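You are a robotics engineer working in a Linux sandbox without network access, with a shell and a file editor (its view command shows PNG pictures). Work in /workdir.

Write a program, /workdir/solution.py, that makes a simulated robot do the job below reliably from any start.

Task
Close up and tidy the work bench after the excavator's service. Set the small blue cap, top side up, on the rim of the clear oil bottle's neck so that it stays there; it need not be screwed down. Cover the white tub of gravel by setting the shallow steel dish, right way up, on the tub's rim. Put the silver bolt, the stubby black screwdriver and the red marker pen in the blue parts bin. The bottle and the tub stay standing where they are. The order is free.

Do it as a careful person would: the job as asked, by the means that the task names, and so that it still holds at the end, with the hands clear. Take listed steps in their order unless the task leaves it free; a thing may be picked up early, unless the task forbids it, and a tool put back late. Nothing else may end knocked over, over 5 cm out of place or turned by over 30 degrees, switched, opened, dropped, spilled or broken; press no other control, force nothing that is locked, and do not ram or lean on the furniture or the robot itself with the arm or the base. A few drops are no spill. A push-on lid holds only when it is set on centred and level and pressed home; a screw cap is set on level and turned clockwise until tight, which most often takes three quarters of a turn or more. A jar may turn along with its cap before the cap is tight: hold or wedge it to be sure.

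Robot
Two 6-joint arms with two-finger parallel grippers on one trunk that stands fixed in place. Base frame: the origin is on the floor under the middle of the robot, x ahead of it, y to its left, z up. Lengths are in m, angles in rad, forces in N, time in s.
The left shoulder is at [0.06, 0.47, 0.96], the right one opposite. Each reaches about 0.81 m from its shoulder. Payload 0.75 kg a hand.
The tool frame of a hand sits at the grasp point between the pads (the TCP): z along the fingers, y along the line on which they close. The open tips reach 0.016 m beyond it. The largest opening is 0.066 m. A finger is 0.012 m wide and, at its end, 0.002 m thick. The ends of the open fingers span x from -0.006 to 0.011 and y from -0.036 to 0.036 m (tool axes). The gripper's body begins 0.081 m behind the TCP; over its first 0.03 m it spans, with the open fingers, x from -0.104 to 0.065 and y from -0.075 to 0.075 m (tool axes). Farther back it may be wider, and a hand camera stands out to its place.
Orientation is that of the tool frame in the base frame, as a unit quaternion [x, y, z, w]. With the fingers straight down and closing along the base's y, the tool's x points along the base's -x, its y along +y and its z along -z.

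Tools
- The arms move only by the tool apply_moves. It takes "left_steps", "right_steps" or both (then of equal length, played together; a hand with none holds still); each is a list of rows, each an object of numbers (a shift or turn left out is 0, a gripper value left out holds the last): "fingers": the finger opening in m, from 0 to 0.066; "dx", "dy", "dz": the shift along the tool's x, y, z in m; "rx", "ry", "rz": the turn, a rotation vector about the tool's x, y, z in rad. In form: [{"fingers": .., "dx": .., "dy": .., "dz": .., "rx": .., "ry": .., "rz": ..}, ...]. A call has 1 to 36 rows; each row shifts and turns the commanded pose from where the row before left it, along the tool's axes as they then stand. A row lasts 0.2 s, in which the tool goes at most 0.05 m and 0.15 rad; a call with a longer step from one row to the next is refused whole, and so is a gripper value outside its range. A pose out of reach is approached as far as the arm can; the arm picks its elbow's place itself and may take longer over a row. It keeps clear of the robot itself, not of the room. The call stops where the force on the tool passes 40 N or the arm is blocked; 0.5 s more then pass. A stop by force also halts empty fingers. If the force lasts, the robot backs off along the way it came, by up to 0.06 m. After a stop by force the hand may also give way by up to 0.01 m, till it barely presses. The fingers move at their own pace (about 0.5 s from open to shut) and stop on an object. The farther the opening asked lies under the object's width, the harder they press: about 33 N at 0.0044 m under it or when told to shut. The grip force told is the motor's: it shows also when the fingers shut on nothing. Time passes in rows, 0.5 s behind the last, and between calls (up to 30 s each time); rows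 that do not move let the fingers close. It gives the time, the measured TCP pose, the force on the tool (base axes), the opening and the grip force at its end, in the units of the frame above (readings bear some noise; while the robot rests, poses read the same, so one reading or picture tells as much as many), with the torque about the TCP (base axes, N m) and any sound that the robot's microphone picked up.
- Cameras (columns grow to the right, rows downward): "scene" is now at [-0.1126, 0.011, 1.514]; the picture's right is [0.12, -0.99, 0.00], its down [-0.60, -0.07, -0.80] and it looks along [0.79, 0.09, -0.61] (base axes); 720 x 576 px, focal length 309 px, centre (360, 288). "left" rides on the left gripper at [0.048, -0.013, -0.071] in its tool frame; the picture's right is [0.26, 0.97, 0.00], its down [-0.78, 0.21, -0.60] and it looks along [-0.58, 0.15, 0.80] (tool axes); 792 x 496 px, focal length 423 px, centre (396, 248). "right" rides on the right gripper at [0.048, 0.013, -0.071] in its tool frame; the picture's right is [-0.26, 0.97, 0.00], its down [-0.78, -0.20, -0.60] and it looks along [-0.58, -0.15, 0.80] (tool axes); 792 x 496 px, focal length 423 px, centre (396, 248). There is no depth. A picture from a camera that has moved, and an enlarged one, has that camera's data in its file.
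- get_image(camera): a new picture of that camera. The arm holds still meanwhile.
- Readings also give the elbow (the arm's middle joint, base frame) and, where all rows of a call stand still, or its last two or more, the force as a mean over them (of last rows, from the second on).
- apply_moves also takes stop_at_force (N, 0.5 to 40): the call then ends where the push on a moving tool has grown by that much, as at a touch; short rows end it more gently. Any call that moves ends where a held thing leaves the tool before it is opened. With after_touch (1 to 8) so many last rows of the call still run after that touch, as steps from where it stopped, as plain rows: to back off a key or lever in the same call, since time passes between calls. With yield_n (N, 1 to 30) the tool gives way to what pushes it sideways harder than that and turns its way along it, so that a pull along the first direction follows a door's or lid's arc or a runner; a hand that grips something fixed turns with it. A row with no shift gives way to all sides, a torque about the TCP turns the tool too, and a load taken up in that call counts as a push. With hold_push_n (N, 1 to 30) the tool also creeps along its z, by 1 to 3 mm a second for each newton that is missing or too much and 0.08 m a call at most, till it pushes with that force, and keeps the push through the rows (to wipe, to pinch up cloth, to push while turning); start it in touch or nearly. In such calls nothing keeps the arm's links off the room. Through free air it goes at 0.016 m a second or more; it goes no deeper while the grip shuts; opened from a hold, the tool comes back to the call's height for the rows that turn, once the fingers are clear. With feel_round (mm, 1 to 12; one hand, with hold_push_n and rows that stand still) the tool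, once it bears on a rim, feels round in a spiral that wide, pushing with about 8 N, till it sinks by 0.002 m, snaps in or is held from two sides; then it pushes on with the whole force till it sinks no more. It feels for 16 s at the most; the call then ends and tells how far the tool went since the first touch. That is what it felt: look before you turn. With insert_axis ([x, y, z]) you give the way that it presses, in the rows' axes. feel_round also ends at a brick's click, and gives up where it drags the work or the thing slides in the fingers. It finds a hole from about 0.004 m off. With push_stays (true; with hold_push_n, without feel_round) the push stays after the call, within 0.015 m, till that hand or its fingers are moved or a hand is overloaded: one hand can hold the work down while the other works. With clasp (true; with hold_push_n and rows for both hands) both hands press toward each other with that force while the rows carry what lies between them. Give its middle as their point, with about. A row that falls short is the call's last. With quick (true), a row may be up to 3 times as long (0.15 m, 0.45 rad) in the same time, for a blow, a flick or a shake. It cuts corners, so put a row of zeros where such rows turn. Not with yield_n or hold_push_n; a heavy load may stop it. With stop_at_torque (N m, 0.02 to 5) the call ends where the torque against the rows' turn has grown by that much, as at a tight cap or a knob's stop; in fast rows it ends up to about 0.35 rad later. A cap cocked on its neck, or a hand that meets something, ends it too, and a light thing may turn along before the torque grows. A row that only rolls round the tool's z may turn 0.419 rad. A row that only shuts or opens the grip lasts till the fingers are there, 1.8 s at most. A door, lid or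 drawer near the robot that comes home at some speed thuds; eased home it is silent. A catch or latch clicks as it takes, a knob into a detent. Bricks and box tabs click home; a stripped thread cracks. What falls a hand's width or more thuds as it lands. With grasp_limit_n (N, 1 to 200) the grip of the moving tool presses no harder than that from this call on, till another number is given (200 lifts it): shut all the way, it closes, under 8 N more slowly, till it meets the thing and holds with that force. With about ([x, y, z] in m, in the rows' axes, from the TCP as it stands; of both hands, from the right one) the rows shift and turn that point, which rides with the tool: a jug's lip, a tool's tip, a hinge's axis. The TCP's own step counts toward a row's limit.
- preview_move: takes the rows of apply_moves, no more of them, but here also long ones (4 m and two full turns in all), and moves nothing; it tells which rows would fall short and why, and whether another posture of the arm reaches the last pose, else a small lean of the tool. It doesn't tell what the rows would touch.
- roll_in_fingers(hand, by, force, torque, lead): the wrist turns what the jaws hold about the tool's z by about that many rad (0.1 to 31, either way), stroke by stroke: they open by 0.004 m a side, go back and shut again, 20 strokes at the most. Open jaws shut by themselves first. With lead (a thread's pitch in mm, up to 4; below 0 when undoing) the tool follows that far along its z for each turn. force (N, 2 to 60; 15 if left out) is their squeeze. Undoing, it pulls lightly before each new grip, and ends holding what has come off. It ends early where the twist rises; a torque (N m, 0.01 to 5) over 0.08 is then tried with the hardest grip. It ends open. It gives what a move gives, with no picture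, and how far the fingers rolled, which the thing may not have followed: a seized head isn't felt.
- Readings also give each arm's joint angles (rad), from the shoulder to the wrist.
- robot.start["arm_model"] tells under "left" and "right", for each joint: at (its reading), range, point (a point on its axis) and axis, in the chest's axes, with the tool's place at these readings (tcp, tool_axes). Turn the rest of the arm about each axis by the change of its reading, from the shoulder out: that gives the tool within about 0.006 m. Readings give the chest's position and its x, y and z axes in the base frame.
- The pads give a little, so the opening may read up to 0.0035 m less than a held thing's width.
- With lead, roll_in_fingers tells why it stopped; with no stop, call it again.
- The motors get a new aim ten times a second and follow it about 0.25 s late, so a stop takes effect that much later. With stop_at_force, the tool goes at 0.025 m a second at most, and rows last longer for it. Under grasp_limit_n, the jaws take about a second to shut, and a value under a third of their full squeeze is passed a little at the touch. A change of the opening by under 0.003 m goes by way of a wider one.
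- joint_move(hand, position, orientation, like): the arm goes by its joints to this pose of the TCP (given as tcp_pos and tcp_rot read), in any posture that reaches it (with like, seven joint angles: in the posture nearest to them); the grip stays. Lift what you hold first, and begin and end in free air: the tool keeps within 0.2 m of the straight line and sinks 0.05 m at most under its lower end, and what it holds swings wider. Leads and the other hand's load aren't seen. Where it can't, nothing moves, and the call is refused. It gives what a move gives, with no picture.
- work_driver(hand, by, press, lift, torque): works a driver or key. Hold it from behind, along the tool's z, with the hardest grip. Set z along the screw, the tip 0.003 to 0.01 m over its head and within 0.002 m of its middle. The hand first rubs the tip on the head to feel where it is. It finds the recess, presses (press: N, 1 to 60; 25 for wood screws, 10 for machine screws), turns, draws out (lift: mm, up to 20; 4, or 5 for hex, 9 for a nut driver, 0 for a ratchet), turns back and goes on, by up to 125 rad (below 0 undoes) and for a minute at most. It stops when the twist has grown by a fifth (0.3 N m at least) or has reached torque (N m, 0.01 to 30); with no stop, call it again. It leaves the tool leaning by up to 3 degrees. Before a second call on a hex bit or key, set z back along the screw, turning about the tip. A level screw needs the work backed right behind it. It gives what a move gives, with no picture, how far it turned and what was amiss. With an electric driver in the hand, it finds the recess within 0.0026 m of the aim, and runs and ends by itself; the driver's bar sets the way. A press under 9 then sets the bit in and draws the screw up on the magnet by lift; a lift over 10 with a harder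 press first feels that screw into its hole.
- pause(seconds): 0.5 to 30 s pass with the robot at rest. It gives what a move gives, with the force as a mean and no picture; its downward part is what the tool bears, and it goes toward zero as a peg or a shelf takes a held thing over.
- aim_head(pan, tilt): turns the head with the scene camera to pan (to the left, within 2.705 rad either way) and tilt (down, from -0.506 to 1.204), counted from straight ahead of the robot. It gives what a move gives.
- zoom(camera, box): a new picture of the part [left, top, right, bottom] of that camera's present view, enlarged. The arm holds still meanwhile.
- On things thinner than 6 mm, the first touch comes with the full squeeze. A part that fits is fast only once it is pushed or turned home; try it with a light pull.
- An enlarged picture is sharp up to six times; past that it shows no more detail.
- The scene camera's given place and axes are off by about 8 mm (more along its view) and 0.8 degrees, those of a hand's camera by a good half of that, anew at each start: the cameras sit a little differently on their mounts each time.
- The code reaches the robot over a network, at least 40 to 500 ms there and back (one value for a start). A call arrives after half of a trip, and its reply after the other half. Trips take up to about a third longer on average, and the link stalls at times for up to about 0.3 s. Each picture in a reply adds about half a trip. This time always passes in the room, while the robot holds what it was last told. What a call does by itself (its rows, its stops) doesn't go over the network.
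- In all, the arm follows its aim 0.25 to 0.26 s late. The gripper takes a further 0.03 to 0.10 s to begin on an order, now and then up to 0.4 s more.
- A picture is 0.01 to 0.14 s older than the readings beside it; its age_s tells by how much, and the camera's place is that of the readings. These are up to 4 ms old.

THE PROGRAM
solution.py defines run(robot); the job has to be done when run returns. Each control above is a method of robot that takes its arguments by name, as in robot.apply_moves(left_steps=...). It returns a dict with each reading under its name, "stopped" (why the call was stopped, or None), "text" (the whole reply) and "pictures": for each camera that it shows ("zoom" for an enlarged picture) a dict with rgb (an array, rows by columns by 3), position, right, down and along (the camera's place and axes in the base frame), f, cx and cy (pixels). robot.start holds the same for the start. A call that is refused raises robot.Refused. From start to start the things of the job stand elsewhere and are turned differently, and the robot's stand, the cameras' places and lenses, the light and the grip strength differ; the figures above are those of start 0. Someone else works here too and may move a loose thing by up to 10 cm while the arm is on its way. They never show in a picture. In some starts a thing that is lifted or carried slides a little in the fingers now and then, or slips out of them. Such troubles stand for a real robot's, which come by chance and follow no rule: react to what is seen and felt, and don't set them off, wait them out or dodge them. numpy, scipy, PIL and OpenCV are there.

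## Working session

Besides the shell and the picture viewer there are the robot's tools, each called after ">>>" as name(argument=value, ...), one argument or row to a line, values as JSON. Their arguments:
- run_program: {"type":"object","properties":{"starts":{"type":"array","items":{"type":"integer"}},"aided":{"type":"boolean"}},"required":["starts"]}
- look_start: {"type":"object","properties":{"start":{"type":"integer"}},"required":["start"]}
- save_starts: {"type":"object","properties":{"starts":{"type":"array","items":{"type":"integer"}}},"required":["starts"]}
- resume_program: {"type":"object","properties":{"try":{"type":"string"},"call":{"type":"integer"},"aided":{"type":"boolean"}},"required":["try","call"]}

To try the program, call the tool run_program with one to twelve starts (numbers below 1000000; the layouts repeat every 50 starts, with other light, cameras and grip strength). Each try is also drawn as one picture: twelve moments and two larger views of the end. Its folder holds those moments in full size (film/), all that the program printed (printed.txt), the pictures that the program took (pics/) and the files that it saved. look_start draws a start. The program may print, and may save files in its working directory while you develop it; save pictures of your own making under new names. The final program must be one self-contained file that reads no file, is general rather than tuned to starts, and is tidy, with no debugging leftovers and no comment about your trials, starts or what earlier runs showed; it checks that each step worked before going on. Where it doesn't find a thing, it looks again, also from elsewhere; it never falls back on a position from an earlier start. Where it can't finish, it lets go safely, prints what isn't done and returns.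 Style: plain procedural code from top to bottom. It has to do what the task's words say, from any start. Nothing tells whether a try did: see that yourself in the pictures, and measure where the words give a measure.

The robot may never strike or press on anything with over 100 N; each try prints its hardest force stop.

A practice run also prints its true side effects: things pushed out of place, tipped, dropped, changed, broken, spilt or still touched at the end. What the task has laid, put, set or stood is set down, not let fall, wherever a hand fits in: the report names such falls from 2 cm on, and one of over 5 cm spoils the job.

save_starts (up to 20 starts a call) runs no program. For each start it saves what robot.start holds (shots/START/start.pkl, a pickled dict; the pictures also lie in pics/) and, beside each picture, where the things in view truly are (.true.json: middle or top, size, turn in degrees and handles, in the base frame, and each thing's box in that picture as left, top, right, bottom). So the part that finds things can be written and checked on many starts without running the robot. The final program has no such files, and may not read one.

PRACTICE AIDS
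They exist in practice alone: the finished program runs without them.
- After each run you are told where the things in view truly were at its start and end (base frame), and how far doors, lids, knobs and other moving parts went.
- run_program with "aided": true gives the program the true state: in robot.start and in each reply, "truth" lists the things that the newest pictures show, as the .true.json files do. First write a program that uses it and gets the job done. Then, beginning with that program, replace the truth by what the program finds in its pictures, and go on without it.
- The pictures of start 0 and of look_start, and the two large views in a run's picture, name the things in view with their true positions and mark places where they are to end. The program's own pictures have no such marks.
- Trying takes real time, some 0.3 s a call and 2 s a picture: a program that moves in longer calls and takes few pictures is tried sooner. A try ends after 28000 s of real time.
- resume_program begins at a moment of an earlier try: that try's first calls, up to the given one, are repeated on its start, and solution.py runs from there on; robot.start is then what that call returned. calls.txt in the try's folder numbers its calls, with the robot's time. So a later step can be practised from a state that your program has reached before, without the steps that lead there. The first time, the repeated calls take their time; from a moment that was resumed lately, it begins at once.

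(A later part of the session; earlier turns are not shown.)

```bash
cd /workdir; sed -n 850,1250p solution.py
```

```text
def distinct(poses, spacing, count):
    """The first few poses that differ from each other in place or heading."""
    kept = []
    while len(poses) and len(kept) < count:
        kept.append(poses[0])
        elsewhere = length(poses[:, :3, 3] - poses[0, :3, 3]) > spacing
        poses = poses[elsewhere | (poses[:, :3, X] @ poses[0, :3, X] < 0.8)]
    return np.array(kept)


def guesses(world, name, view, stance, around=(0.5, 0.0), reach=1.0):
    """The few poses in this stance and within reach of a point that fit this view best."""
    model, step, size = looks_in(name, stance), 1.3 * LOOKS[name].grain, HULLS[name].max(0)
    places = lattice(*(np.arange(max(middle - reach, low), min(middle + reach, high), step)
                       for middle, (low, high) in zip(around, BENCH_SPAN)), BENCH).reshape(-1, 3)
    places = places[shows_bench(view, places)]
    coarse, fine = (window(world, view, name, widened(places[::11], size.max()), grain)
                    for grain in (model.grain, model.grain / 2))
    if coarse is None:
        return []
    if name in GOALS:
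        places[:, Z] = support(world, places)
    keys = places + carried(stance @ model.frame, model.spots[:1, :3])
    pixels = project(coarse, keys)
    places = places[(sample(coarse.maps[model.colours[0]], pixels) > 0.3)
                    & (sample(coarse.depth, pixels) > length(keys - view.pose[:3, 3]))]
    if not len(places):
        return []
    turns = 1 if name in ROUND or on_head(name, stance) else int(4 * size[X] / model.grain)
    poses = shift(*places.T)[:, None] @ (spin(Z, np.arange(turns) * 2 * np.pi / turns) @ stance)
    poses = poses.reshape(-1, 4, 4)
    colours = [evidence(name, coarse, batch, False)[0] for batch in np.array_split(poses, len(poses) // 20000 + 1)]
    poses = poses[np.argsort(-np.concatenate(colours))[:8000]]
    poses = distinct(poses[np.argsort(-score(name, [coarse], poses))], 2 * step, 100)
    jitter = world.random.normal(size=(60, 6)) * level_spread(name, stance, 0.6 * step)
    poses = (poses[:, None] @ (np.linalg.inv(stance) @ nudge(jitter) @ stance)).reshape(-1, 4, 4)
    return distinct(poses[np.argsort(-score(name, [fine], poses))], 4 * step, 3)


# ---------------------------------------------------------------- keeping track of the things
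# world.things holds the last known poses; world.lost names the things that are no longer there.

# How far a held thing may have shifted and turned, as shares of the usual, and by how much better that has to fit.
SLIDES = {"dish": [(0.3, 0.3, 0.005), (1.0, 1.0, 0.02), (2.0, 2.0, 0.05)],
          "cap": [(0.3, 0.15, 0.02), (1.3, 0.15, 0.05), (1.3, 1.3, 0.2)]}


def in_bin(world, name):
    pose = world.things[name]
    held = any(arm.load == name for arm in world.arms.values())
    return name != "bin" and not held and pose[2, 3] < BENCH + BIN_HEIGHT and over_bin(world, pose)


def seat_of(world, base):
    return shift(*world.things[base][:3, 3]) @ shift(z=SEAT_HEIGHT[base])


def bases_under(world, name):
    return [base for base in SEAT_HEIGHT if base in world.things
            and length(world.things[name][:3, 3] - seat_of(world, base)[:3, 3]) < 0.04]


def is_done(world, name):
    base = GOALS[name]
    if name in world.lost or base not in world.things:
        return False
    if base == "bin":
        return in_bin(world, name)
    pose = world.things[name]
    aside, above, tilt = SEAT_TOLERANCE[name]
    offset = pose[:3, 3] - seat_of(world, base)[:3, 3]
    return length(offset[:2]) < aside and abs(offset[Z]) < above and pose[2, Z] > np.cos(tilt)


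def bin_contents(world):
    return {name for name in GOALS if name in world.things and in_bin(world, name)}


def settle_on(world, name, pose):
    """Take a thing's new pose. What is in the bin goes with it; what lay where it now stands must be sought anew."""
    contents, old = bin_contents(world), world.things.get(name)
    world.things[name] = pose
    world.lost.discard(name)
    if name == "bin":
        for other in contents:
            world.things[other] = pose @ np.linalg.inv(old) @ world.things[other]
        world.lost |= bin_contents(world) - contents


def best_guess(world, name, views, poses):
    """The best of these rough poses after refining them, and its merit."""
    marks = np.array([merit(world, name, views, pose) for pose in poses]).reshape(-1, 2)
    ratings = marks[:, 0] / np.maximum(marks[:, 1], 0.5)
    poses = [slide(world, name, views, pose, LOOKS[name].grain)
             for pose, rating in zip(poses, ratings) if rating > ratings.max() - 0.2]
    return max(((pose, merit(world, name, views, pose)[0]) for pose in poses),
               key=lambda pair: pair[1], default=(np.eye(4), -np.inf))


def search(world, name, views, least):
    """Look for a thing all over the bench, in one view after the other, and check it against all."""
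    seats = [seat_of(world, base) for base in SEAT_HEIGHT if base == GOALS.get(name) and base in world.things]
    for view in views:
        pose, mark = best_guess(world, name, views, [*guesses(world, name, view, resting(name)), *seats])
        if mark > least:
            settle_on(world, name, pose)
            return


def search_loosely(world, name, views):
    """Look for a thing in every stance, letting each view see it a little aside of where the others do.

    The first view, from the head, counts twice."""
    stances = [resting(name)] + [ON_HEAD] * (name == "bolt")
    found = [best_guess(world, name, [view], guesses(world, name, view, stance))
             for stance, view in product(stances, views)]
    poses = [pose for pose, mark in found if mark > 0.08]
    marks = [sum(best_guess(world, name, [view], [pose])[1] for view in views[:1] + views) for pose in poses]
    if max(marks, default=0) > 0.45:
        settle_on(world, name, poses[np.argmax(marks)])


def best_of(world, name, views, options):
    """Of pairs of a pose and a handicap, the pose that fits best after its handicap."""
    return max(options, key=lambda option: merit(world, name, views, option[0])[0] - option[1])[0]


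def track(world, name, views, closely):
    """Check that a thing is still in its place, or else follow it to a place near by."""
    pose = world.things[name]
    mark, share = merit(world, name, views, pose)
    if not closely and (share < 0.45 or mark > 0.1 * share or in_bin(world, name)):
        return
    if share > 0.2:
        options = [(pose, 0), (slide(world, name, views, pose, 0.001), 0.015),
                   (slide(world, name, views, pose, 0.7 * LOOKS[name].grain), 0.08)]
        if name in GOALS and bases_under(world, name):
            spread = [0.003, 0.003, 0.004, 0.1, 0.1, 0]
            options += [(refine(world, name, views, shift(z=lift) @ pose, spread), 0.08) for lift in (0, 0.007)]
        pose = best_of(world, name, views, options)
        mark, share = merit(world, name, views, pose)
    stowed = name in GOALS and GOALS[name] == "bin" and is_done(world, name)
    nearby = [guess for view in views for guess in guesses(world, name, view, resting(name), pose[:2, 3], 0.125)]
    other, other_mark = best_guess(world, name, views, nearby)
    crosses_wall = name != "bin" and over_bin(world, other) != over_bin(world, pose)
    if other_mark > max(mark + 0.15, 0.25 if crosses_wall else 0.08):
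        settle_on(world, name, other)
    elif mark > (0.08 if name in world.lost else -0.15 * share):
        settle_on(world, name, pose)
    elif mark < -0.1 - 0.8 * PASS_MARK[name] * share and not stowed:
        world.lost.add(name)


def track_load(world, arm, views):
    """Measure how the held thing lies in the fingers; it may have shifted or swung."""
    name, tool = arm.load, tool_now(arm)
    pivot = np.linalg.inv(arm.load_pose) @ shift(x=PAD_MIDDLE, z=0.008)
    pose = tool @ arm.load_pose
    spread = np.r_[0.003, 0.001, 0.002, (0.05, 0.08, 0.05) if name == "dish" else (0.015, 0.08, 0.02)]
    options = [(refine(world, name, views, pose, spread * np.repeat([shifted, turned], 3), pivot=pivot), handicap)
               for shifted, turned, handicap in SLIDES.get(name, [(0.3, 0.3, 0.02), (1.3, 1.3, 0.09)])]
    options.append((pose, 0))
    if name == "marker" and merit(world, name, views, best_of(world, name, views, options))[0] < -0.05:
        slides, swings = lattice(np.linspace(-0.012, 0.012, 7), np.linspace(-2.5, 2.5, 61)).reshape(-1, 2).T
        swung = pose @ pivot @ spin(Y, swings) @ np.linalg.inv(pivot) @ shift(x=slides)
        best = swung[score(name, windows(world, views, name, pose, 0.12, 0.003), swung).argmax()]
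        pivot = np.linalg.inv(best) @ tool @ shift(x=PAD_MIDDLE, z=0.008)
        options.append((refine(world, name, views, best, spread, pivot=pivot), 0.25))
    world.things[name] = best_of(world, name, views, options)
    arm.load_pose = np.linalg.inv(tool) @ world.things[name]


def look(world, arm, name):
    """Picture a thing from the hand and from the head, and bring all that is in sight up to date."""
    hand = hand_view(world, arm)
    register(world, hand, 8)
    if arm.load:
        world.things[arm.load] = tool_now(arm) @ arm.load_pose
    points = np.vstack([widened(carried(world.things[name], HULLS[name]), 0.11),
                        widened(tool_now(arm)[None, :3, 3], 0.06)])
    views = [scene_close_up(world, points), hand]
    if arm.load:
        track_load(world, arm, views)
    for other in LOOKS:
        if other in world.things and other != arm.load and (other == name or other not in world.lost):
            track(world, other, views, other == name)
    if name in world.lost:
        raise Setback(f"the {name} is not where it was expected")
    if name == "bottle" and bases_under(world, "cap") and merit(world, name, [hand], world.things[name])[1] > 0.33:
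        # With cap and neck in one picture, the errors of the camera's place drop out.
        world.things[name] = refine(world, name, [hand], world.things[name], [0.001] * 3 + [0] * 3,
                                    (0.0008, 0.0005, 0.0003))


# ---------------------------------------------------------------- planning
# Grips and ways of setting down are each described by a few values in -1..1, which are then
# searched for the least strain.

def way_to_grip(width, room, depth, bite, span, pitch, roll, twist=np.eye(4), handicap=0.0):
    """A grip by the width between the pads, the free room at each pad, how far the tips may and should go
    below the line of contact, the range of places along the thing, and the largest pitch and roll.

    With a twist, the fingers come at an angle to the thing and turn it into line as they shut."""
    return SimpleNamespace(width=width, room=room, depth=depth, bite=bite, span=span, pitch=pitch, roll=roll,
                           twist=twist, handicap=handicap)


SKEWS = spin(Z, np.array([0.6, -0.6]))
GRIPS = {"cap": [way_to_grip(0.034, 0.008, 0.007, 0.007, (-4, 4), 0.85, 0.0)],
         "dish": [way_to_grip(0.004, 0.011, 0.012, 0.012, (-4, 4), 0.75, 0.0),
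                  way_to_grip(0.004, 0.015, 0.012, 0.012, (-4, 4), 0.75, 0.0, spin(X, -0.4), 2.0)],
         "marker": [way_to_grip(0.017, 0.006, 0.0075, 0.0075, (-0.045, 0.045), 0.8, 0.45)],
         "screwdriver": [way_to_grip(0.035, 0.005, 0.014, 0.012, (-0.034, -0.024), 0.8, 0.55)]
         + [way_to_grip(0.035, 0.013, 0.014, 0.012, (-0.03, -0.024), 0.8, 0.55, skew, 3.0) for skew in SKEWS],
         "bolt": [way_to_grip(0.0095, 0.005, 0.006, 0.006, (-0.008, 0.004), 0.8, 0.4),
                  way_to_grip(0.016, 0.005, 0.0075, 0.0075, (-0.026, -0.024), 0.8, 0.4, handicap=1.0),
                  way_to_grip(0.058, 0.004, 0.0055, 0.0055, None, 0.8, 0.0, handicap=0.5)]
         + [way_to_grip(0.0095, 0.011, 0.006, 0.006, (-0.004, 0.004), 0.8, 0.4, skew, 2.0) for skew in SKEWS],
         "bin": [way_to_grip(0.003, 0.011, 0.009, 0.009, (-0.149, 0.149), 0.8, 0.1)]}
BACK_OFF = 0.028
BIN_DRAW = 0.036
# Random values are raised to these powers, so that most first guesses are nearly level and low.
BIAS = np.array([1, 1, 3, 1, 1, 1, 1, 3, 3, 3])


def open_gap(grip):
    return min(grip.width + 2 * grip.room, FULL_GAP)


def grip_pose(name, grip, values):
    """From four values: the open tool's pose in the thing's frame, the thing's pose in the shut tool, and strains."""
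    low, high = grip.span or (0, 0)
    place = low + (high - low) * (values[:, 0] + 1) / 2
    pitch, roll = values[:, 1] * grip.pitch, values[:, 2] * grip.roll
    if name == "cap":
        contact = spin(Z, place) @ shift(z=0.01)
    elif name == "dish":
        contact = spin(Z, place) @ shift(y=DISH_RADIUS - 0.002, z=DISH_HEIGHT) @ spin(X, -DISH_FLARE) @ shift(z=-0.011)
    elif name == "bin":
        wall = np.round(place / 0.1)
        across = np.where(wall == 0, *BIN_HALF) - 0.002
        contact = spin(Z, (wall + 1) * np.pi / 2) @ shift(0.8 * (place - 0.1 * wall), across, BIN_HEIGHT - 0.006)
    else:
        contact = shift(x=place) @ spin(Y, -np.arcsin(resting(name)[0, 2])) @ spin(Z, 0.0 if grip.span else np.pi / 2)
    bite = (grip.depth - (open_gap(grip) / 2 + 0.002) * np.abs(np.sin(roll))) / np.cos(roll)
    beyond = (np.minimum(bite, grip.bite) - 0.006 * np.abs(np.sin(pitch))) / np.cos(pitch)
    tool = (spin(X, roll) @ spin(Y, pitch) @ DOWN @ spin(Z, np.pi * (values[:, 3] > 0))
            @ shift(x=-PAD_MIDDLE, z=beyond - TIP))
    terms = [np.maximum(1 - (bite - 0.002) / (min(grip.depth, 0.009) - 0.002), 0), 0.5 * np.abs(values[:, 1]),
             np.abs(place) / 0.07 * (name == "marker")]
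    return contact @ grip.twist @ tool, np.linalg.inv(contact @ tool), np.stack(terms, -1)


def backed_off(tool, distance=BACK_OFF):
    """The tool pose drawn back as nearly upward as open fingers can go past what lies between them."""
    upward = np.array([0, 0, 1]) - tool[..., :3, Y] * tool[..., 2:3, Y]
    return shift(*np.moveaxis(upward * distance / length(upward)[..., None], -1, 0)) @ tool


def visit_strains(world, arm, name, grip, tools, held=None, ignore=()):
    """The strains of being at these tool poses with open fingers, and of backing off from there.

    Backing off need not be exact, so it may take more reach, the more so once the thing is in hand."""
    terms = strains(world, arm, tools, open_gap(grip), None if held is None else name, held, (name, *ignore))
    leaving = strains(world, arm, backed_off(tools), open_gap(grip), ignore=(name, *ignore))
    terms[:, :4] = np.maximum(terms[:, :4], leaving - [0.4 if arm.load else 0.1, 0, 0, 0])
    sideways = ramp((tools @ arm.mount)[:, 2, Z], -0.7, 0.2)
    # The dish droops in the fingers and is hard to lift with a stretched arm, so it is kept nearer.
    far_dish = ramp(length(wrist_offset(arm.hand, tools)), 0.545, 0.575) * (name == "dish")
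    return np.column_stack([terms, sideways, *[far_dish] * 5])


def tipped_onto(name, grip, held, pose, floor, values):
    """A pose tipped and rolled by two values and brought down until the thing or a finger touches the floor."""
    pose = pose @ spin(Y, 0.6 * values[:, 0]) @ spin(X, 0.9 * values[:, 1])
    points = carried(pose, HULLS[name]), carried(pose @ np.linalg.inv(held), hand_points(open_gap(grip)))
    return shift(z=floor - np.hstack(points)[..., Z].min(-1)) @ pose


def fall_strains(world, name, pose):
    fall = np.maximum(pose[:, 2, 3] - laid_down(world, name, pose)[:, 2, 3], 0)
    return [np.sqrt(fall / 0.038)] * 5 + [ramp(fall, 0.011, 0.019)] * 2 + [np.maximum(fall / 0.02 - 0.9, 0)]


def set_down_pose(world, arm, name, grip, held, site, values):
    """The thing's pose when it is let go at a site, and the strains of that, from six values."""
    turned = spin(Z, 1.2 * np.pi * values[:, 0])
    if site in SEAT_HEIGHT:
        pose, terms = seat_of(world, site) @ turned, []
    elif site == "bench":
        area = world.free_area
        places = (area.min_bound + area.max_bound + values[:, 1:3] * (area.max_bound - area.min_bound)) / 2
        pose = shift(*places.T, BENCH) @ turned @ resting(name)
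        outside = carried(pose, HULLS[name])[..., :2] @ area.equations[:, :2].T + area.equations[:, 2]
        terms = [np.maximum(1 + outside.max((1, 2)) / 0.01, 0), 2.0 * over_bin(world, pose)]
        if name in RESTING:
            pose = tipped_onto(name, grip, held, pose, BENCH, values[:, 3:5] * [1, 0.3])
            terms += fall_strains(world, name, pose)
    else:
        pose = world.things["bin"] @ shift(*(values[:, 1:3] * (BIN_HALF - 0.02)).T) @ turned
        floor = BENCH + BIN_FLOOR + 0.002 + 0.04 * np.abs(values[:, 5])
        pose = tipped_onto(name, grip, held, pose, floor, values[:, 3:5])
        room = room_to_lie(world, name, laid_down(world, name, pose))
        terms = fall_strains(world, name, pose) + [ramp(-room, -0.008, 0.004)] * 4
    ignore = [site] if site in SEAT_HEIGHT else []
    visit = visit_strains(world, arm, name, grip, pose @ np.linalg.inv(held), held, ignore)
    return pose, np.column_stack([visit, *terms])


def optimise(terms_of, values, random, rounds, crowd=100):
    """Differential evolution from these first values; gives the best values, their cost and worst strain."""
    costs = cost_of(terms_of(values))
    best = np.argsort(costs)[:crowd]
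    values, costs = values[best], costs[best]
    for _ in range(rounds):
        leader = values[np.argsort(costs)[random.integers(crowd // 5, size=crowd)]]
        a, b = values[random.integers(crowd, size=(2, crowd))]
        trial = values + random.uniform(0.2, 0.9, (crowd, 1)) * (leader - values + a - b)
        trial = np.where(random.random(values.shape) < 0.85, np.clip(trial, -1, 1), values)
        trial_costs = cost_of(terms_of(trial))
        better = trial_costs < costs
        values[better], costs[better] = trial[better], trial_costs[better]
    best = values[[costs.argmin()]]
    return best, costs.min(), terms_of(best).max()


def scattered(world, values, count):
    return np.clip(values + world.random.normal(0, 0.03, (count, values.size)) * (np.arange(count) > 0)[:, None], -1, 1)


def easiest_grip(world, arm, name, grip, poses):
    """The tool's pose in the thing's frame that is easiest with the thing in all these poses, and its worst strain."""
    def terms_of(values):
        tool, _, terms = grip_pose(name, grip, values)
        visits = [visit_strains(world, arm, name, grip, pose @ tool, ignore=bases_under(world, name)) for pose in poses]
        return np.hstack([terms, *visits])

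    values, _, worst = optimise(terms_of, world.random.uniform(-1, 1, (600, 4)), world.random, 20)
    return grip_pose(name, grip, values)[0][0], worst


def plan_legs(world, name, legs):
    """The first leg of the easiest way to move a thing by these legs, each an arm, a grip and a site."""
    def terms_of(values):
        pose, terms = world.things[name], []
        for (arm, grip, site), part in zip(legs, np.split(values, len(legs), 1)):
            tool, held, grip_terms = grip_pose(name, grip, part[:, :4])
            terms += [grip_terms, visit_strains(world, arm, name, grip, pose @ tool, ignore=bases_under(world, name))]
            pose, end_terms = set_down_pose(world, arm, name, grip, held, site, part[:, 4:])
            pose, terms = laid_down(world, name, pose), terms + [end_terms]
        return np.hstack(terms)

    first = world.random.uniform(-1, 1, (1500, 10 * len(legs))) ** np.tile(BIAS, len(legs))
    if len(legs) == 1 and name in world.second_legs:
        first[:30] = scattered(world, world.second_legs[name], 30)
    values, cost, worst = optimise(terms_of, first, world.random, 70 * len(legs))
    arm, grip, site = legs[0]
    tool, held, _ = grip_pose(name, grip, values[:, :4])
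    cost += grip.handicap + 2 * (len(legs) - 1) + 3 * world.failures.count((name, legs[-1][0].hand))
    return SimpleNamespace(name=name, legs=legs, arm=arm, grip=grip, site=site, tool=tool[0], held=held[0],
                           ending=values[:, 4:10], rest=values[:, 10:], cost=cost,
                           worst=worst, limit=max(worst, 1.03) + 0.12)


def plan_move(world, name, limit):
    """A plan that takes a thing to its goal or, if that is too hard, to a better place on the bench."""
    goal, plans = GOALS[name], []
    finishers = [arm for arm in world.arms.values()
                 if length(world.things[goal][:2, 3] - SHOULDER[arm.hand][:2]) < 0.84]
    for grip, by_bench in product(GRIPS[name], (False, True)):
        starters = [arm for arm in world.arms.values()
                    if easiest_grip(world, arm, name, grip, [world.things[name]])[1] < limit + 0.05]
        for first, last in product(starters, finishers):
            if by_bench:
                plans.append(plan_legs(world, name, [(first, grip, "bench"), (last, GRIPS[name][0], goal)]))
            elif first is last:
                plans += [plan_legs(world, name, [(first, grip, goal)]) for _ in range(2)]
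        if any(plan.worst < 1.03 and plan.cost < 5 + grip.handicap for plan in plans):
            break
    else:
        plans += [plan_legs(world, name, plan.legs) for plan in sorted(plans, key=lambda plan: plan.cost)[:3] * 2]
    best = min((plan for plan in plans if plan.worst < limit), key=lambda plan: plan.cost, default=None)
    if best and best.site == "bench":
        world.second_legs[name] = best.rest
    return best


def plan_draw(world, name, limit):
    """A plan that draws the bin a little toward the nearer arm, if this thing can then be put in it."""
    start, grip = world.things["bin"], GRIPS["bin"][0]
    arm = world.arms[min(HANDS, key=lambda hand: length(start[:3, 3] - SHOULDER[hand]))]
    toward = SHOULDER[arm.hand] - start[:3, 3]
    headings = np.arctan2(toward[Y], toward[X]) + np.array([0, 0.4, -0.4, 0.8, -0.8])
    draws = shift(BIN_DRAW * np.cos(headings), BIN_DRAW * np.sin(headings))
    around = [other for other in world.things if other != "bin" and not in_bin(world, other)]
    points = np.vstack([carried(world.things[other], HULLS[other]) for other in around])
    others = [other for other in world.things if other != "bin"]
    free = clearance(world, carried(np.linalg.inv(draws), points), others, np.zeros(len(draws), bool)) > 0.008
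    if not free.any():
        return None
    draw = draws[free][0]
```

```bash
cd /workdir; sed -n 1250,1620p solution.py
```

```text
    draw = draws[free][0]
    imagined = SimpleNamespace(**{**vars(world), "things": dict(world.things), "lost": set(), "second_legs": {}})
    settle_on(imagined, "bin", draw @ start)
    tool, worst = easiest_grip(world, arm, "bin", grip, [start, draw @ start])
    if worst > limit or not plan_move(imagined, name, limit):
        return None
    return SimpleNamespace(name="bin", arm=arm, grip=grip, site="bench", tool=tool, draw=draw, limit=limit + 0.12)


def adapt_ending(world, plan):
    """Plan the setting down anew for how things lie now, keeping near the old plan if that can be."""
    arm, old = plan.arm, plan.ending

    def terms_of(values):
        terms = set_down_pose(world, arm, plan.name, plan.grip, arm.load_pose, plan.site, values)[1]
        return np.c_[terms, np.minimum(np.abs(values - old) / 0.15, 1) * 0.7]

    plan.ending, _, worst = optimise(terms_of, scattered(world, old, 200), world.random, 15)
    if worst > plan.limit - 0.05:
        plan.ending, _, worst = optimise(terms_of, world.random.uniform(-1, 1, (1500, 6)) ** BIAS[4:], world.random, 60)
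    if worst > plan.limit:
        raise Setback(f"the {plan.name} cannot be set down there with this grip")
    return set_down_pose(world, arm, plan.name, plan.grip, arm.load_pose, plan.site, plan.ending)[0][0]


# ---------------------------------------------------------------- getting about

PARK = np.array([0.0, -0.14, 1.39, 0.0, 1.9, 0.0])
MIRROR = {"left": np.ones(6), "right": np.array([-1, 1, 1, -1, 1, -1])}
# Postures of the left arm, all high above the things, that show the bench from many sides.
SURVEY = np.array([PARK,
                   [-0.1, 0.38, 0.8, -0.8, 1.92, -0.63],
                   [-0.5, 0.24, 1.03, 0.55, 1.35, -2.5],
                   [-0.78, -0.38, 1.62, 0.32, 1.42, 0.12],
                   [-0.95, 0.38, 0.8, 0.8, 2.04, 1.98],
                   [-0.5, 0.27, 0.99, -0.35, 1.22, 2.15],
                   [0.05, 0.05, 1.3, -0.6, 1.35, 2.75]])
CLIMB_STEP = 0.014
SIDESTEPS = lattice(*[(0, -1, 1)] * 5).reshape(-1, 5)


def lowest_point(arm, tool):
    points = hand_points(arm.gap)
    if arm.load:
        points = np.vstack([points, carried(arm.load_pose, HULLS[arm.load])])
    return carried(tool, points)[..., Z].min(-1)


def climb(world, arm, poses, level, ignore):
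    """Extend a list of tool poses upward to this level, leaning and sidestepping where that helps.

    A load that could roll is taken away from the front edge of the bench."""
    turns = nudge(np.c_[np.zeros((len(SIDESTEPS), 3)), 0.07 * SIDESTEPS[:, 2:]])
    while lowest_point(arm, poses[-1]) < level and len(poses) < 30:
        options = turns @ poses[-1]
        options[:, :3, 3] = poses[-1][:3, 3] + np.c_[0.008 * SIDESTEPS[:, :2], np.full(len(SIDESTEPS), CLIMB_STEP)]
        terms = strains(world, arm, options, arm.gap, arm.load, arm.load_pose, ignore, 0.03)
        near_edge = ramp(world.free_area.min_bound[X] - options[:, X, 3], -0.1, 0.05) * (arm.load in RESTING)
        poses.append(options[np.argmin(cost_of(terms) + 1.2 * near_edge + 0.03 * np.abs(SIDESTEPS).sum(1))])


def through(arm, poses):
    return [joints for start, end in zip(poses, poses[1:]) for joints in straight(arm, start, end)]


def rise(world, arm, height, ignore=()):
    poses = [tool_now(arm)]
    climb(world, arm, poses, lowest_point(arm, poses[0]) + height, ignore)
    follow(world, arm, through(arm, poses), 0.07)


def joint_line(start, end):
    return np.linspace(start, end, int(np.abs(end - start).max() / 0.03) + 2)[1:]


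def apart(one, other):
    """About how far the parts of the hand are from each other in two tool poses."""
    step = step_between(one, other)
    return length(step[..., :3]) + 0.08 * length(step[..., 3:])


def route(world, arm, goal, ignore=()):
    """Joint readings that lead up from here, across at the lowest safe level and down to the goal."""
    up, down = [tool_now(arm)], [goal]
    lowest = min(max(lowest_point(arm, up[0]), lowest_point(arm, goal)), BENCH + BIN_HEIGHT + 0.04)
    for level in np.arange(lowest - CLIMB_STEP, BENCH + 0.3, CLIMB_STEP):
        climb(world, arm, up, level, ignore)
        climb(world, arm, down, level, ignore)
        across = joint_line(*joints_for(arm, np.array([up[-1], down[-1]])))
        tools = true_tool(arm, across)
        terms = strains(world, arm, tools, arm.gap, arm.load, arm.load_pose, room=0.04)
        floor = np.clip(level - 0.04, BENCH + 0.02, BENCH + 0.15)
        clear = terms[:, 2:].max() < 0.5 and lowest_point(arm, tools).min() > floor
        if clear or apart(up[-1], down[-1]) < 0.03:
            return np.array([*through(arm, up), *across, *through(arm, down[::-1])])
    raise Setback(f"the {arm.hand} arm has no free way")


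def park(world, arm):
    if np.abs(arm.joints - PARK).max() > 0.1:
        follow(world, arm, route(world, arm, true_tool(arm, PARK)), 0.2)


def tour(world, postures):
    """Pictures from both hands in these postures, headed by one of the whole bench from the head."""
    views = []
    for arm in world.arms.values():
        for joints in postures * MIRROR[arm.hand]:
            follow(world, arm, joint_line(arm.joints, joints), 0.22)
            views.append(hand_view(world, arm))
        follow(world, arm, joint_line(arm.joints, PARK), 0.22)
    return [bench_view(world)] + views


def survey(world):
    """Picture the bench from many sides, and calibrate cameras and arms."""
    arms = list(world.arms.values())
    world.robot.aim_head(pan=0.0, tilt=0.76)
    for arm in arms:
        follow(world, arm, joint_line(arm.joints, PARK), 0.2)
        set_fingers(world, arm, FULL_GAP)
    scene, *views = tour(world, SURVEY)
    world.bench_map, world.bench = bench_pattern(scene, MAP_GRID)[0], bench_colour(scene)
    for reach in (45, 6):
        for view in views:
            register(world, view, reach)
        if not all(arm.sightings for arm in arms):
            raise Setback("the hand cameras could not be matched to the bench")
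        calibrate(world, arms, with_scene=True)
    scene.pose = scene_camera(world)
    for view in views:
        view.pose = hand_camera(view.arm, view.joints)
    for arm in arms:
        arm.bench = np.median([bench_colour(view) for view in views if view.arm is arm], 0)
    return [scene] + views


# ---------------------------------------------------------------- the job

# For each kind of site: how high over its end pose a thing is checked and let go, and how exactly.
HEIGHTS = {"bin": (0.004, 0.0, 0.003), "bench": (0.012, 0.0, 0.002), "tub": (0.018, 0.001, 0.002),
           "bottle": (CAP_HOLLOW + 0.012, CAP_HOLLOW, 0.0007)}


def approach(world, arm, name, aim, ignore):
    """Go to the tool pose that aim gives, stopping on the way to look at a thing and to aim anew."""
    halt = BIN_HEIGHT if name == "bin" else 0.08
    for _ in range(10):
        goal = aim()
        if apart(tool_now(arm), goal) < 0.009:
            return
        path = route(world, arm, goal, ignore)
        left = length(true_tool(arm, path)[:, :3, 3] - goal[:3, 3])
        if left.max() > halt + 0.04:
            follow(world, arm, path[:np.flatnonzero(left > halt)[-1] + 1], 0.16)
        else:
            follow(world, arm, path, 0.07)
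            settle(world, arm, goal, 0.004)
        look(world, arm, name)
    raise Setback(f"the {arm.hand} hand does not get to the {name}")


def holds(plan):
    return max(plan.grip.width - 0.007, 0.0012) < plan.arm.gap < plan.grip.width + 0.006


def check_grip(plan):
    if not holds(plan):
        raise Setback(f"the {plan.name} is not in the fingers")


def take_hold(world, plan):
    arm, name = plan.arm, plan.name
    under = bases_under(world, name)

    def aim():
        tool = world.things[name] @ plan.tool
        if visit_strains(world, arm, name, plan.grip, tool[None], ignore=under).max() > plan.limit:
            raise Setback(f"the {name} has to be gripped in another way")
        return tool

    set_fingers(world, arm, open_gap(plan.grip))
    approach(world, arm, name, lambda: backed_off(aim()), [name, *under])
    settle(world, arm, backed_off(aim()), 0.003)
    move_straight(world, arm, backed_off(aim(), 0.003))
    look(world, arm, name)
    if apart(tool_now(arm), aim()) > 0.012:
        raise Setback(f"the {name} is not between the fingers")
    settle(world, arm, aim(), 0.0012 if name in ("bolt", "cap") else 0.002)
    set_fingers(world, arm, 0.0)


def pick_up(world, plan):
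    arm, name = plan.arm, plan.name
    take_hold(world, plan)
    check_grip(plan)
    arm.load, arm.load_pose = name, np.linalg.inv(tool_now(arm)) @ world.things[name] @ plan.tool @ plan.held
    move_straight(world, arm, shift(z=0.025) @ tool_now(arm))
    check_grip(plan)


def let_go(world, plan):
    """Open the fingers and take the hand away."""
    arm, name = plan.arm, plan.name
    if arm.load:
        world.things[name] = tool_now(arm) @ arm.load_pose
        bases, flat = bases_under(world, name), laid_down(world, name, world.things[name][None])
        if bases:
            world.things[name] = seat_of(world, bases[0])
        elif room_to_lie(world, name, flat) > -0.002:
            world.things[name] = flat[0]
        if not holds(plan):
            world.lost.add(name)
    set_fingers(world, arm, open_gap(plan.grip))
    arm.load = None
    if lowest_point(arm, tool_now(arm)) < BENCH + 0.21:
        move_straight(world, arm, backed_off(tool_now(arm)))


def line_up(world, arm, tool):
    """Bring the tool exactly over a pose, or a little under it. A picture's data tell its place most finely."""
    for moves in range(12):
        move_straight(world, arm, tool)
        hand_view(world, arm)
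        miss = (tool_now(arm) - tool)[:3, 3]
        if length(miss[:2]) < 0.0006 + 0.0001 * moves and -0.005 < miss[Z] < 0.002:
            return
    raise Setback(f"the {arm.hand} hand does not come to rest over its aim")


def set_down(world, plan):
    arm, name = plan.arm, plan.name
    hover, release, within = HEIGHTS[plan.site]

    def aim(height):
        check_grip(plan)
        return shift(z=height) @ adapt_ending(world, plan) @ np.linalg.inv(arm.load_pose)

    watched = name if plan.site == "bench" else plan.site
    look(world, arm, watched)
    approach(world, arm, watched, lambda: aim(hover), [plan.site] * (plan.site in SEAT_HEIGHT))
    if plan.site == "bottle":
        settle(world, arm, aim(release + 0.003), 0.0015)
        look(world, arm, watched)
        line_up(world, arm, aim(release))
    else:
        settle(world, arm, aim(release), within)
    check_grip(plan)
    let_go(world, plan)
    rise(world, arm, 0.025, [name])
    look(world, arm, name)
    if plan.site != "bench" and not is_done(world, name):
        raise Setback(f"the {name} did not stay where it was put")


def draw_bin(world, plan):
    """Pull the bin along the bench by its rim."""
    arm = plan.arm
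    take_hold(world, plan)
    world.bin_drawn = True
    move_straight(world, arm, plan.draw @ tool_now(arm), 0.03)
    settle_on(world, "bin", plan.draw @ world.things["bin"])
    let_go(world, plan)
    rise(world, arm, 0.04, ["bin"])
    look(world, arm, "bin")


def lower_and_let_go(world, plan):
    """The last resort: set the load down on whatever is under it."""
    arm = plan.arm
    lowest = carried(tool_now(arm) @ arm.load_pose, HULLS[plan.name])[:, Z].min()
    drop = min(lowest, lowest_point(arm, tool_now(arm))) - support(world, tool_now(arm)[None, :3, 3])[0]
    attempt(move_straight, world, arm, shift(z=-drop) @ tool_now(arm), 0.03)
    let_go(world, plan)


def attempt(step, *arguments):
    """Take a step; say whether it went through."""
    try:
        step(*arguments)
    except Setback as setback:
        print(f"Setback: {setback}.")
        return False
    return True


def carry_out(world, plan):
    """Move one thing. Whatever happens, the hand ends empty."""
    arm = plan.arm
    for other in world.arms.values():
        if other is not arm:
            park(world, other)
    done = attempt(draw_bin if plan.name == "bin" else pick_up, world, plan)
    for site in (plan.site, plan.site, "bench", "bench"):
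        if arm.load and holds(plan) and site not in world.lost:
            if site != plan.site:
                world.failures.append((plan.name, arm.hand))
            plan.site = site
            if not done:
                attempt(rise, world, arm, 0.02)
            done = attempt(set_down, world, plan)
    if arm.load and holds(plan):
        lower_and_let_go(world, plan)
    elif not done:
        let_go(world, plan)


def take_stock(world):
    """With the arms out of the way, check on every thing and search for those that are in doubt."""
    for arm in world.arms.values():
        park(world, arm)
        set_fingers(world, arm, FULL_GAP)
    views = [bench_view(world)]
    for name in LOOKS:
        if name not in world.lost:
            track(world, name, views, False)
    doubted = [name for name in LOOKS if name in world.lost or merit(world, name, views, world.things[name])[0] < -0.15]
    doubted = doubted or [name for name in GOALS if in_bin(world, name) or not is_done(world, name)]
    for postures in (SURVEY[1::2], SURVEY[::2]):
        if doubted:
            views = tour(world, postures) + views[1:]
        for name in doubted:
            if name in world.things:
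                track(world, name, views, True)
            if name in world.lost or merit(world, name, views, world.things[name])[0] < 0.25:
                search(world, name, views, 0.15 if name in world.lost else 0.4)
        doubted = [name for name in doubted if name in world.lost]
    for name in doubted:
        search_loosely(world, name, views)


def next_plan(world, tries):
    for limit, (name, base) in product((1.03, 1.3), GOALS.items()):
        if tries[name] < 8 and not is_done(world, name) and not {name, base} & world.lost:
            plan = plan_move(world, name, limit)
            if not plan and base == "bin" and not world.bin_drawn and tries[base] < 3:
                plan = plan_draw(world, name, limit)
            if plan:
                tries[plan.name] += 1
                return plan
    return None


def tidy_bench(world):
    views = survey(world)
    for name in LOOKS:
        search(world, name, views, 0.15)
    if not world.things:
        raise Setback("none of the things is to be seen")
    world.free_area = ConvexHull(np.vstack([carried(pose, HULLS[name])[:, :2] for name, pose in world.things.items()]))
    tries, sought, checked = dict.fromkeys(LOOKS, 0), set(), False
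    while True:
        plan = None if world.lost - sought else next_plan(world, tries)
        if plan:
            attempt(carry_out, world, plan)
            checked = False
        elif checked:
            return
        else:
            attempt(take_stock, world)
            sought, checked = set(world.lost), True


def run(robot):
    world = SimpleNamespace(robot=robot, arms={hand: new_arm(hand, robot.start) for hand in HANDS},
                            scene_given=None, scene_error=np.zeros(6), things={}, lost=set(LOOKS), second_legs={},
                            failures=[], bin_drawn=False, random=np.random.default_rng(0))
    attempt(tidy_bench, world)
    for name, base in GOALS.items():
        if not is_done(world, name):
            print(f"Not done: the {name} is not {'in' if base == 'bin' else 'on'} the {base}.")
```

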